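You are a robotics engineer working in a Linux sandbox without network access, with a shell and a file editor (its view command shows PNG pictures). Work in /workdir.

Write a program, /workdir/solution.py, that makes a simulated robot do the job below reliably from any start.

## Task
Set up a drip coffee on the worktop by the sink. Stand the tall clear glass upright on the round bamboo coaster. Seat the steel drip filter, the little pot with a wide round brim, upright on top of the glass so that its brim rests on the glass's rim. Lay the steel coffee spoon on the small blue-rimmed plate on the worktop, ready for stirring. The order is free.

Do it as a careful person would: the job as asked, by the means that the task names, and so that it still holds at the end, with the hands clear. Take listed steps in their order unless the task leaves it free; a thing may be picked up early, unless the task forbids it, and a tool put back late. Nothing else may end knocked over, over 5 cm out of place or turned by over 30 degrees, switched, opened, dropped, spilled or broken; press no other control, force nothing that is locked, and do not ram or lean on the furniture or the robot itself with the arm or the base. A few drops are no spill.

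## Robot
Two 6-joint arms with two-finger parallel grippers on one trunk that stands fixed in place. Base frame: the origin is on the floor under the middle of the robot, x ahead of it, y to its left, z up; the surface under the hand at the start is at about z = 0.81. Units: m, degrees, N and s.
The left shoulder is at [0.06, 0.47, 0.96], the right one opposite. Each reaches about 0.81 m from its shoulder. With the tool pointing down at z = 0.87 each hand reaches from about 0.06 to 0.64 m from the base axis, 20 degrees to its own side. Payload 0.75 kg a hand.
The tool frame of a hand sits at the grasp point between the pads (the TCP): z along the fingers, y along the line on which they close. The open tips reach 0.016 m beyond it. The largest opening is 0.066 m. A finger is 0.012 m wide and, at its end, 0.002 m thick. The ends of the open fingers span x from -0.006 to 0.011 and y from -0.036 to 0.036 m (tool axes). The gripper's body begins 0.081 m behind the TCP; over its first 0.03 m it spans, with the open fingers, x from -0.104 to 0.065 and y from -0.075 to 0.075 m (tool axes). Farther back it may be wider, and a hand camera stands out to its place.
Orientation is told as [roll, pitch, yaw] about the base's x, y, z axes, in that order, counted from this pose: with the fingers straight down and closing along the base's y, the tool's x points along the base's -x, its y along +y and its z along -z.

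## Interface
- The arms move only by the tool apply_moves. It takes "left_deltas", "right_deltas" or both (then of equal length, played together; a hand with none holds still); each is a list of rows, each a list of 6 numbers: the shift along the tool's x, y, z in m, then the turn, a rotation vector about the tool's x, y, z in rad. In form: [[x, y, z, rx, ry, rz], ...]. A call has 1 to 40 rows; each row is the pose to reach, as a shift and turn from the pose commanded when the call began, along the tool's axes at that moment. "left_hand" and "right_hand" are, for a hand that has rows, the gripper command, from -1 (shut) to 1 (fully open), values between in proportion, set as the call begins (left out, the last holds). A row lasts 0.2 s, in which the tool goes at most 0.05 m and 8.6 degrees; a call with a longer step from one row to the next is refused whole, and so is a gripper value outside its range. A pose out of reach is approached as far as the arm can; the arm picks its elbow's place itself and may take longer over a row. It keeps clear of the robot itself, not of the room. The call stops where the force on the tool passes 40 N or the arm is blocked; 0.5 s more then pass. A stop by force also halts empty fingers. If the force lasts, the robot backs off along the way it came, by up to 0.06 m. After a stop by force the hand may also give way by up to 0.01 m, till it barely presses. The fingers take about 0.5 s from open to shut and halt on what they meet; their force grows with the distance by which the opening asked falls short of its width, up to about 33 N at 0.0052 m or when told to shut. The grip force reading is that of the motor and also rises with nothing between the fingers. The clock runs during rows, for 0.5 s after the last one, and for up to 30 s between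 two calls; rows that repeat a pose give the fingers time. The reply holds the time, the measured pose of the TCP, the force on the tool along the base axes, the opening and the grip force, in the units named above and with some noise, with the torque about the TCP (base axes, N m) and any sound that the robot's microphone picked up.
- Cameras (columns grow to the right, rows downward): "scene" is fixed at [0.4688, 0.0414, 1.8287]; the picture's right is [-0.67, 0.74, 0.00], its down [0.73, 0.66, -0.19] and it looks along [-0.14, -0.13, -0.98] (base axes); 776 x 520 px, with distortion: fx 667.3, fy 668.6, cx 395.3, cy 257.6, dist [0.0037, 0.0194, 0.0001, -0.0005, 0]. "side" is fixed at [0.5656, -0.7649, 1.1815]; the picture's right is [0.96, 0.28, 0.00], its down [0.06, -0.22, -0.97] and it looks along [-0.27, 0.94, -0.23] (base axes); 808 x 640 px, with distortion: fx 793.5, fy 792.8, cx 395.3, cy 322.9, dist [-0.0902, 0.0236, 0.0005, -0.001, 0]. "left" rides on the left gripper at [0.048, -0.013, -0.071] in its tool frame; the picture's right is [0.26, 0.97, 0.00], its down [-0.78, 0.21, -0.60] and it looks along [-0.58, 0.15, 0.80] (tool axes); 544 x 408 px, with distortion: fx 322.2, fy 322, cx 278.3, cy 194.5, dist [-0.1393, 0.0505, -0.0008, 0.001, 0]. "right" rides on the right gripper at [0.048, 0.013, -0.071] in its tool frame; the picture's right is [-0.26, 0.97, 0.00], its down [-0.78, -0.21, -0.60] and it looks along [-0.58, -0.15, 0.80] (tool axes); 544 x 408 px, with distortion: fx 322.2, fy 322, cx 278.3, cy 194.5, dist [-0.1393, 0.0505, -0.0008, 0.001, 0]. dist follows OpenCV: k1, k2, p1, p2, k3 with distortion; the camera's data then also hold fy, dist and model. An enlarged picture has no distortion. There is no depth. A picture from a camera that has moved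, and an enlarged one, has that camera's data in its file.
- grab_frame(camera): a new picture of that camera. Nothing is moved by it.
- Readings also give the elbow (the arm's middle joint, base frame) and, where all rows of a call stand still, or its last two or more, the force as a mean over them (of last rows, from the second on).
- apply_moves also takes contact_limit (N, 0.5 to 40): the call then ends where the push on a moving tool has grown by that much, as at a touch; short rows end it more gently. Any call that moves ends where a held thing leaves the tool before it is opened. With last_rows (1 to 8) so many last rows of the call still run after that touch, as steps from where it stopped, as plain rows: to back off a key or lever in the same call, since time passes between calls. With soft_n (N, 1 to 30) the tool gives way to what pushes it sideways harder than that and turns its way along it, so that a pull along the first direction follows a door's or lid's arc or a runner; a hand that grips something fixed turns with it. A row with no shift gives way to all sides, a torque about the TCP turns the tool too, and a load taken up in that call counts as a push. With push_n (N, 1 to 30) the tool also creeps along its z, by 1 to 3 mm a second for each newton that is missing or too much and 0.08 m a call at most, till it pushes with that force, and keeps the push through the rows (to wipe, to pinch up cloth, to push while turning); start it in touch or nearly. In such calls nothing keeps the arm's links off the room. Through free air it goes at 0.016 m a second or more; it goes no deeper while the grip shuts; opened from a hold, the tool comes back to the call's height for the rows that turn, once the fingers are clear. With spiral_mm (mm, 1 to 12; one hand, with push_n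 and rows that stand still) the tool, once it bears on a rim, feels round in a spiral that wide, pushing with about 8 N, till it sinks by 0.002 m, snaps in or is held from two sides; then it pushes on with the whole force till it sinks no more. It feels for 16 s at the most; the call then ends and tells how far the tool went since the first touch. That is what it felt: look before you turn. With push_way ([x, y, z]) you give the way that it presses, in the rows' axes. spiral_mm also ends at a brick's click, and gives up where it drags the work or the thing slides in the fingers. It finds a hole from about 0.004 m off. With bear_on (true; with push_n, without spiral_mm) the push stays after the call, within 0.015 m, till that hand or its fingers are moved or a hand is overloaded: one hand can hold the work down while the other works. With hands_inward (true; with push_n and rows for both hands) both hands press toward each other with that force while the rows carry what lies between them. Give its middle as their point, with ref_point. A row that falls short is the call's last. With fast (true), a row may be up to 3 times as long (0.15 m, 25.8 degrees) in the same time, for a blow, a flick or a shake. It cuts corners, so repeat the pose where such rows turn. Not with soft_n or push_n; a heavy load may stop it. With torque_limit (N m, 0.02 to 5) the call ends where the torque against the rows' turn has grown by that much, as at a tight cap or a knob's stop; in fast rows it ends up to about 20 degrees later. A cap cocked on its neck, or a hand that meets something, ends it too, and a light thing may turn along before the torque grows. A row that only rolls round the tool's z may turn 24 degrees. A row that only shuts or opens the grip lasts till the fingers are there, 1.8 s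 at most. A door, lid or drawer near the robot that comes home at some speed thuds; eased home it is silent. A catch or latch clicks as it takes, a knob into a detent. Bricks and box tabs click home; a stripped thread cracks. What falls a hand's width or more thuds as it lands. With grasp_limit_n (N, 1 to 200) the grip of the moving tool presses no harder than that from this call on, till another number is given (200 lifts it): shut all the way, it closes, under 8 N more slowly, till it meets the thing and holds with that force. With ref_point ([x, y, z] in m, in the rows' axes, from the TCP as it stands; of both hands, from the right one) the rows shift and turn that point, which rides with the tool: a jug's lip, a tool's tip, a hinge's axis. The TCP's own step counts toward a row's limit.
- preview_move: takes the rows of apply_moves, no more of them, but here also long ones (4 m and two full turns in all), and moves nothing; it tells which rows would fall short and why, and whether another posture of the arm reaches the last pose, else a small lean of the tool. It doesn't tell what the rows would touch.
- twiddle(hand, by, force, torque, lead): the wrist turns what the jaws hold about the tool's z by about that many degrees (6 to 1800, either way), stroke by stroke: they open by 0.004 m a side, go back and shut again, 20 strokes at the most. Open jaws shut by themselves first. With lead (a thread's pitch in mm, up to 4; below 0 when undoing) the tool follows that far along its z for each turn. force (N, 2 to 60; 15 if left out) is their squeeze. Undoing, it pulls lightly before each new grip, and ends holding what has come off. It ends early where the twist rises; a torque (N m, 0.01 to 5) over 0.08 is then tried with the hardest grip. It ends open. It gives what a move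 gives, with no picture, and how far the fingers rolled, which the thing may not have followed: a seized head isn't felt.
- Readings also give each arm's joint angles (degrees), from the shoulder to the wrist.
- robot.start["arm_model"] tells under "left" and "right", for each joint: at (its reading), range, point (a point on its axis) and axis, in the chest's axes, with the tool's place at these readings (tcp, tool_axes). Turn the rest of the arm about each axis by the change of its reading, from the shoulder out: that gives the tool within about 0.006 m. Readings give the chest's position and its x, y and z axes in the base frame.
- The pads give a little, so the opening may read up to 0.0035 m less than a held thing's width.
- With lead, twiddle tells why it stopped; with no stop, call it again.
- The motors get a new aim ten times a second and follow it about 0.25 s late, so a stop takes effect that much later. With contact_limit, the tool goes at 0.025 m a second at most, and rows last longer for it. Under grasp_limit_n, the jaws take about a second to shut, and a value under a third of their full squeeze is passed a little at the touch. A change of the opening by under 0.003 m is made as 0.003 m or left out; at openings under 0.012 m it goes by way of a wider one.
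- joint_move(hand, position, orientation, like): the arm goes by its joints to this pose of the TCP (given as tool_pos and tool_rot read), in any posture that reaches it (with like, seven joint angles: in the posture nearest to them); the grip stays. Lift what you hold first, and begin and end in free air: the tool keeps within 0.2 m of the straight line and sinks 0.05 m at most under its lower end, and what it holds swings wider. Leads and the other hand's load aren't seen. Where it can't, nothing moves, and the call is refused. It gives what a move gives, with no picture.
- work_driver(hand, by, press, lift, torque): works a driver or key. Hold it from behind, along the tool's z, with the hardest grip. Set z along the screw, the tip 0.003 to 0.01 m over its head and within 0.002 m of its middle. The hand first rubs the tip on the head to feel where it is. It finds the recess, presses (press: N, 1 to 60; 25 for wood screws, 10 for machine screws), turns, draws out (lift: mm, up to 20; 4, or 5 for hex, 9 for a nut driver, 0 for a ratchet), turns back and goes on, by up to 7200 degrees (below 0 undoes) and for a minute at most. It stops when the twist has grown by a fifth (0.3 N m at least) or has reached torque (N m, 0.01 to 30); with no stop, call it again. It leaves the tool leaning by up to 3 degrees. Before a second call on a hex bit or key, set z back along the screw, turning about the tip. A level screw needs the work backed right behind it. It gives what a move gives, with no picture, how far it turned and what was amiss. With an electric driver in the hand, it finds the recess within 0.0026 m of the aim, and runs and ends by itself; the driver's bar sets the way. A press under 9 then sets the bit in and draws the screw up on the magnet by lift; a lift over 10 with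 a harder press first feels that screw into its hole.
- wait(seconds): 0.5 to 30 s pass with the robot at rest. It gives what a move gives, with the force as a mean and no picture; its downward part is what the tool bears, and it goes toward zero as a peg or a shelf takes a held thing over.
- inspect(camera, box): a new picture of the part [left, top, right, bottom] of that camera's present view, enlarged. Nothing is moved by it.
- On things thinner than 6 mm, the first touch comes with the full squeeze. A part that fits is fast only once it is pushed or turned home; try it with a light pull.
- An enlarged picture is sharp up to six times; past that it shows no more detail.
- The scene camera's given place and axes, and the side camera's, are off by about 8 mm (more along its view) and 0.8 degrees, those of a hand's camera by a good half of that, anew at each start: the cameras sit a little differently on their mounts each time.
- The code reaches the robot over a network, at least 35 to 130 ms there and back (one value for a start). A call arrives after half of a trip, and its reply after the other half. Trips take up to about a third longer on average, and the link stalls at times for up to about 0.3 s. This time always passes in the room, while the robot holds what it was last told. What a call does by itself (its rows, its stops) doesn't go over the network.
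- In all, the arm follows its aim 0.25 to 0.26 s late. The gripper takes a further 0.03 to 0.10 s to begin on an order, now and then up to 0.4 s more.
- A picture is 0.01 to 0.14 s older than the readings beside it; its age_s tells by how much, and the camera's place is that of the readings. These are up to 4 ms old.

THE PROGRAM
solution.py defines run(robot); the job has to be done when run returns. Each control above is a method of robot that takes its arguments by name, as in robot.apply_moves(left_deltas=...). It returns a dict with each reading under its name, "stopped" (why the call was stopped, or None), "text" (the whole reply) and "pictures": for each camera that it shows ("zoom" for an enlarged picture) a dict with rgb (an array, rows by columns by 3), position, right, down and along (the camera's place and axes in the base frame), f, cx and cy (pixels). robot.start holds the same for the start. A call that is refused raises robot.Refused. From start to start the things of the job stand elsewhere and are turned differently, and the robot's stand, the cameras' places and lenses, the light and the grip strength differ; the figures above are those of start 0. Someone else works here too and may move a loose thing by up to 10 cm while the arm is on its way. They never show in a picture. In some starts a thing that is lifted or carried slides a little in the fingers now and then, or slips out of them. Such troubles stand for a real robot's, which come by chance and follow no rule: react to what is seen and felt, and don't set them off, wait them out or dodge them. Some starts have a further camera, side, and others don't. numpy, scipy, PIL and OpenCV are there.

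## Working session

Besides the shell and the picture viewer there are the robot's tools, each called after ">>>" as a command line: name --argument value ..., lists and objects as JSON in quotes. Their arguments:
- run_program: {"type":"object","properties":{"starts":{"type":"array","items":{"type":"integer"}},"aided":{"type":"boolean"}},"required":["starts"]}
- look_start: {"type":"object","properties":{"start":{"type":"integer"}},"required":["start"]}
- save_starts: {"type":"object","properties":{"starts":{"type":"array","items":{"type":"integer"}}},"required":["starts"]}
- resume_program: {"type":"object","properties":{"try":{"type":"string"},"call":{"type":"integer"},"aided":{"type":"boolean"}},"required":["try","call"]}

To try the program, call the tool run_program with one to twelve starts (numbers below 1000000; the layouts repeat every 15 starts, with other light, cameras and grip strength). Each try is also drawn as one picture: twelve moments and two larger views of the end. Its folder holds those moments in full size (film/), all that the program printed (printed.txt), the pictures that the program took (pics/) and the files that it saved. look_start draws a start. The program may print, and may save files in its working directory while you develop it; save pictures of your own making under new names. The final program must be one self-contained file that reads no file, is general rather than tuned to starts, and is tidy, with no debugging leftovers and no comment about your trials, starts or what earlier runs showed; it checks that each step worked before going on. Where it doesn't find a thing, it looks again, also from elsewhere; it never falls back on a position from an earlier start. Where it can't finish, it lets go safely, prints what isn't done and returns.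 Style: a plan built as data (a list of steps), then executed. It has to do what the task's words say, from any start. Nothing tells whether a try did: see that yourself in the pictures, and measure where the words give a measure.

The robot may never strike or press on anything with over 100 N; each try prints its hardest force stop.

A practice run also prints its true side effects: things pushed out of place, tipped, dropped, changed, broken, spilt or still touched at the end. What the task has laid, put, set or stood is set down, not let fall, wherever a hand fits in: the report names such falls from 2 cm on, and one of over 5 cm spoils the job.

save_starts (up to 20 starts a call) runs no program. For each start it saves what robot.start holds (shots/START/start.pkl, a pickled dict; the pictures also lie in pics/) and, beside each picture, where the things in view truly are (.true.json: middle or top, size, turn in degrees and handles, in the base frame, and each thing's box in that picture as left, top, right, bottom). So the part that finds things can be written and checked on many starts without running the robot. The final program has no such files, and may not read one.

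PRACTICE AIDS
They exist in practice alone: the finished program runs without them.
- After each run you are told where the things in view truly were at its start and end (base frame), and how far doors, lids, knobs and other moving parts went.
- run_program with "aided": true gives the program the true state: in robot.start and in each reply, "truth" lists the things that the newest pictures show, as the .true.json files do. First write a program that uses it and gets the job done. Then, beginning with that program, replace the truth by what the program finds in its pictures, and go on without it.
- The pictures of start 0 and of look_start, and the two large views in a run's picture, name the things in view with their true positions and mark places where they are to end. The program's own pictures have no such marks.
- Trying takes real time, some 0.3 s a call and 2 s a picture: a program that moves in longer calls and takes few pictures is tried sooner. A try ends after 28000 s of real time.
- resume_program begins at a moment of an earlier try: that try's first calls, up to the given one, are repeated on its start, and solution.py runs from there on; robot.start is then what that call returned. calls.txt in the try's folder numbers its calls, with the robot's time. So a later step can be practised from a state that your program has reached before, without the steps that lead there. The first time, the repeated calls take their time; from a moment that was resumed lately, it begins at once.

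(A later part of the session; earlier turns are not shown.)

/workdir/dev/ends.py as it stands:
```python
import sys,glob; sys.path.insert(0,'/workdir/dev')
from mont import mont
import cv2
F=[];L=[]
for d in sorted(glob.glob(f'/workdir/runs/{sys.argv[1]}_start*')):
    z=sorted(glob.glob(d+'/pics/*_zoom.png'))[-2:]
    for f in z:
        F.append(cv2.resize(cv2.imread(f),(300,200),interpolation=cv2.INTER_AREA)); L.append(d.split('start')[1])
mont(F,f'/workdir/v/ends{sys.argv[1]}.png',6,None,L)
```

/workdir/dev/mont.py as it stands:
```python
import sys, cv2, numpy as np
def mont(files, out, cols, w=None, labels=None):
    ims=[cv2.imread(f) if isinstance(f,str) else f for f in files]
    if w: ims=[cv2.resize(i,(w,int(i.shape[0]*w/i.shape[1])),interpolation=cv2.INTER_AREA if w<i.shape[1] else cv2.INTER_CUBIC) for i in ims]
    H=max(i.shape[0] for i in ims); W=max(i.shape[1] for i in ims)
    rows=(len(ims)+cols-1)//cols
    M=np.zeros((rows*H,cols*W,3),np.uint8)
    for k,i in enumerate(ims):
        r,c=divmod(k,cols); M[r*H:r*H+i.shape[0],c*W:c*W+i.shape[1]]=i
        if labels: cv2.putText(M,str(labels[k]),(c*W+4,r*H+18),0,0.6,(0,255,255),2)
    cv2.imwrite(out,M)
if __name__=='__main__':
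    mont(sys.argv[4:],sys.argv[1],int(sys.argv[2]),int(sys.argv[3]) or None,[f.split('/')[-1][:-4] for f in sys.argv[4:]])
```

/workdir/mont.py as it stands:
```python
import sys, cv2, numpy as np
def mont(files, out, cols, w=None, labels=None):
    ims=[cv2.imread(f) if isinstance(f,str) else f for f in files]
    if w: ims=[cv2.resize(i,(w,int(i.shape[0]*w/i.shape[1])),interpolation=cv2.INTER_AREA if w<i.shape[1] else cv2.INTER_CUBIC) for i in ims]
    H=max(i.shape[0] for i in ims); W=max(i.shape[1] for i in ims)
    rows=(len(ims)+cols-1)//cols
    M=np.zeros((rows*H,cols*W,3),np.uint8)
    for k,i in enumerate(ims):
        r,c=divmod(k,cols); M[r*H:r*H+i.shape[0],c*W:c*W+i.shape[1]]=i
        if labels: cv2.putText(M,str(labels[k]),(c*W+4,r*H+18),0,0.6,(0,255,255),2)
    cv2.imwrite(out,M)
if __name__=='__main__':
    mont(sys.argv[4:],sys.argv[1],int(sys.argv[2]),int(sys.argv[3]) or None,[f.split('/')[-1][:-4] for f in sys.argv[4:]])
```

```bash
cd /workdir && python3 dev/ends.py 026; cmp solution.py runs/026_start31102/solution.py && echo same; grep -n "note(\|truth\"\|open(\|pickle\|imwrite\|start [0-9]" solution.py; cat runs/026_start*/printed.txt | sort | uniq -c
```

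```text
same
      5 Setback: the glass is not where it was seen
      1 Setback: the spoon is not where it was seen
     12 filter on the glass: done
     12 glass on the coaster: done
     12 spoon on the plate: done
```

View /workdir/v/ends026.png

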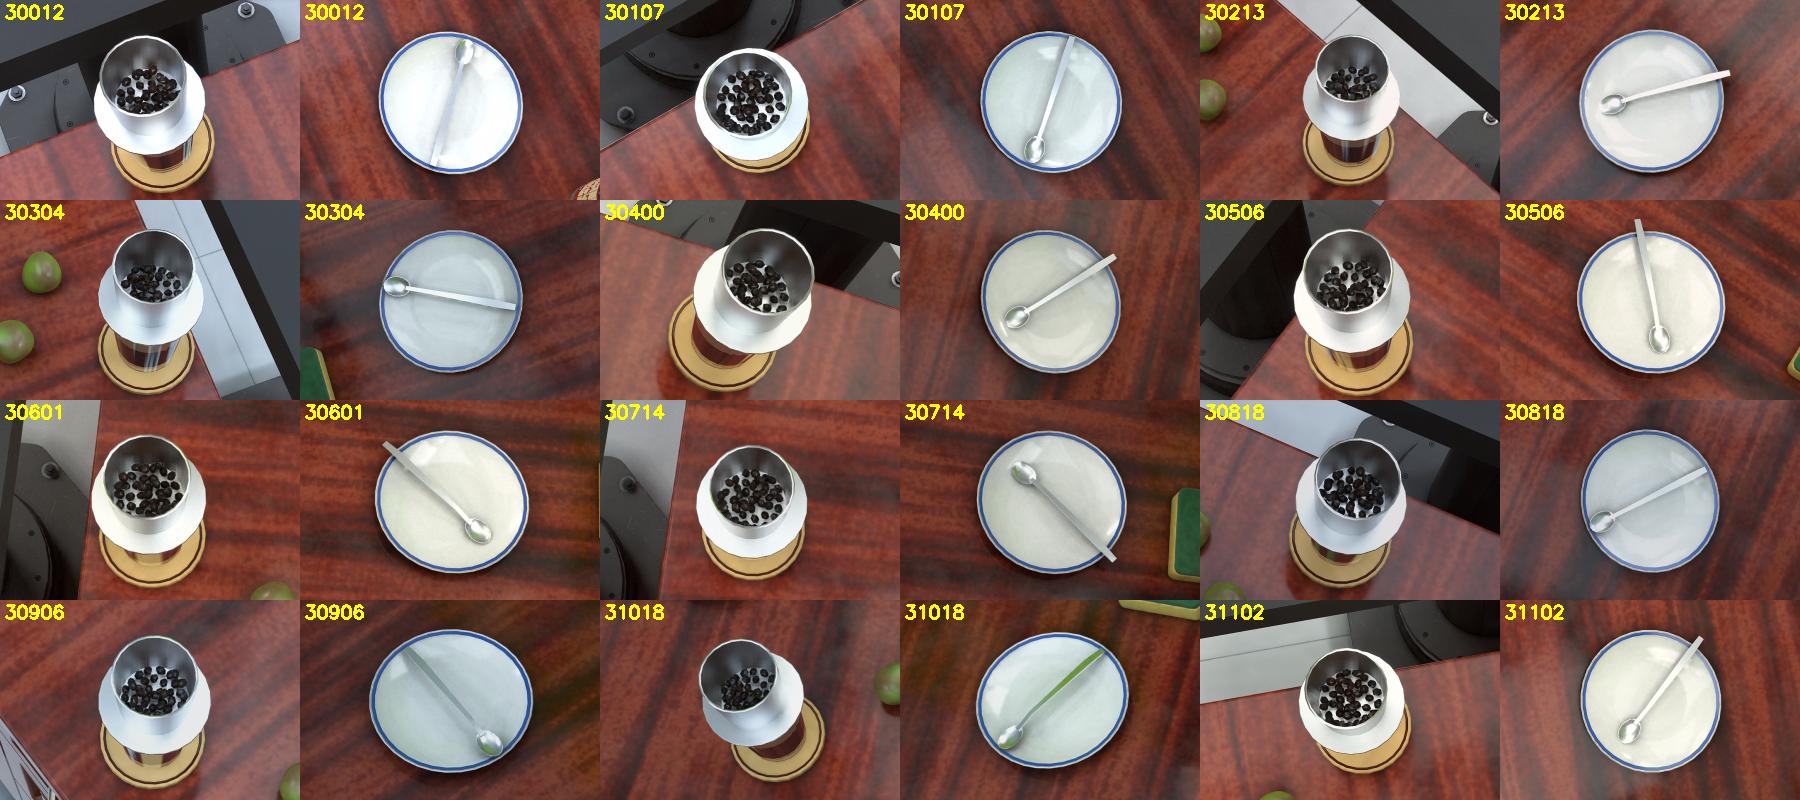

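```bash
cd /workdir && for d in runs/0*; do if [ -f $d/printed.txt ] && ! grep -q -- "-true\|truth" $d/printed.txt $d/solution.py 2>/dev/null; then :; fi; done; ls runs | sed 's/_.*//' | uniq -c | tr '\n' ' '; echo; for d in runs/0{16,17,21}_*; do grep -H "Setback\|NOT" $d/printed.txt | cut -c6-150 | sort -u; done; echo; for d in runs/0{0,1}*; do n=$(grep -c -- "-true" $d/printed.txt 2>/dev/null); case $d in runs/016*|runs/017*) ;; *) [ "$n" = 0 ] && echo "$d: $(grep -v '^\.\.\.' $d/printed.txt | tail -3 | cut -c1-70 | tr '\n' '|')";; esac; done; true
```

```text
      1 002       2 003       1 006       1 007       2 008       2 009       6 010       8 011      12 012      12 013      12 014      12 015      12 016      12 017       2 018       5 019      12 020      12 021       1 022       4 023       1 024       1 025      12 026 
016_start101/printed.txt:Setback: the glass is not where it was seen
016_start102/printed.txt:Setback: the glass is not where it was seen
016_start102/printed.txt:Setback: the glass is sliding out of the fingers
016_start107/printed.txt:Setback: the glass is not where it was seen
017_start1112/printed.txt:Setback: the spoon is not where it was seen
017_start13522/printed.txt:Setback: the glass is not where it was seen
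017_start14763/printed.txt:Setback: the glass is not where it was seen
017_start2353/printed.txt:Setback: the glass is not where it was seen
017_start2353/printed.txt:Setback: the left arm stopped in row 4 (left hand): the held thing left the tool; the commanded pose is now the measure
017_start3594/printed.txt:Setback: the glass is not where it was seen
017_start6076/printed.txt:Setback: the glass is not where it was seen
017_start6076/printed.txt:Setback: the plate is not where it was seen
017_start6076/printed.txt:filter on the glass: NOT done
017_start6076/printed.txt:glass on the coaster: NOT done
017_start6076/printed.txt:spoon on the plate: NOT done
021_start20000/printed.txt:Setback: the glass is not where it was seen
021_start20000/printed.txt:Setback: the left arm stopped in row 7 (left hand): the held thing left the tool; the commanded pose is now the measur
021_start20505/printed.txt:Setback: the glass is not where it was seen
021_start20707/printed.txt:Setback: the left arm stopped in row 10 (left hand): the held thing left the tool; the commanded pose is now the measu
021_start20909/printed.txt:Setback: the spoon is not in the fingers
021_start21010/printed.txt:Setback: the glass is not where it was seen

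runs/002_start0: taken|{'position': array([ 0.2298, -0.202 ,  1.0053]), 'right': array([-0.65|{'stopped': None, 'text': 'right hand would fall short: row 1 (row 1: |
runs/003_start0: 
runs/003_start3: 
runs/006_start2: 
```

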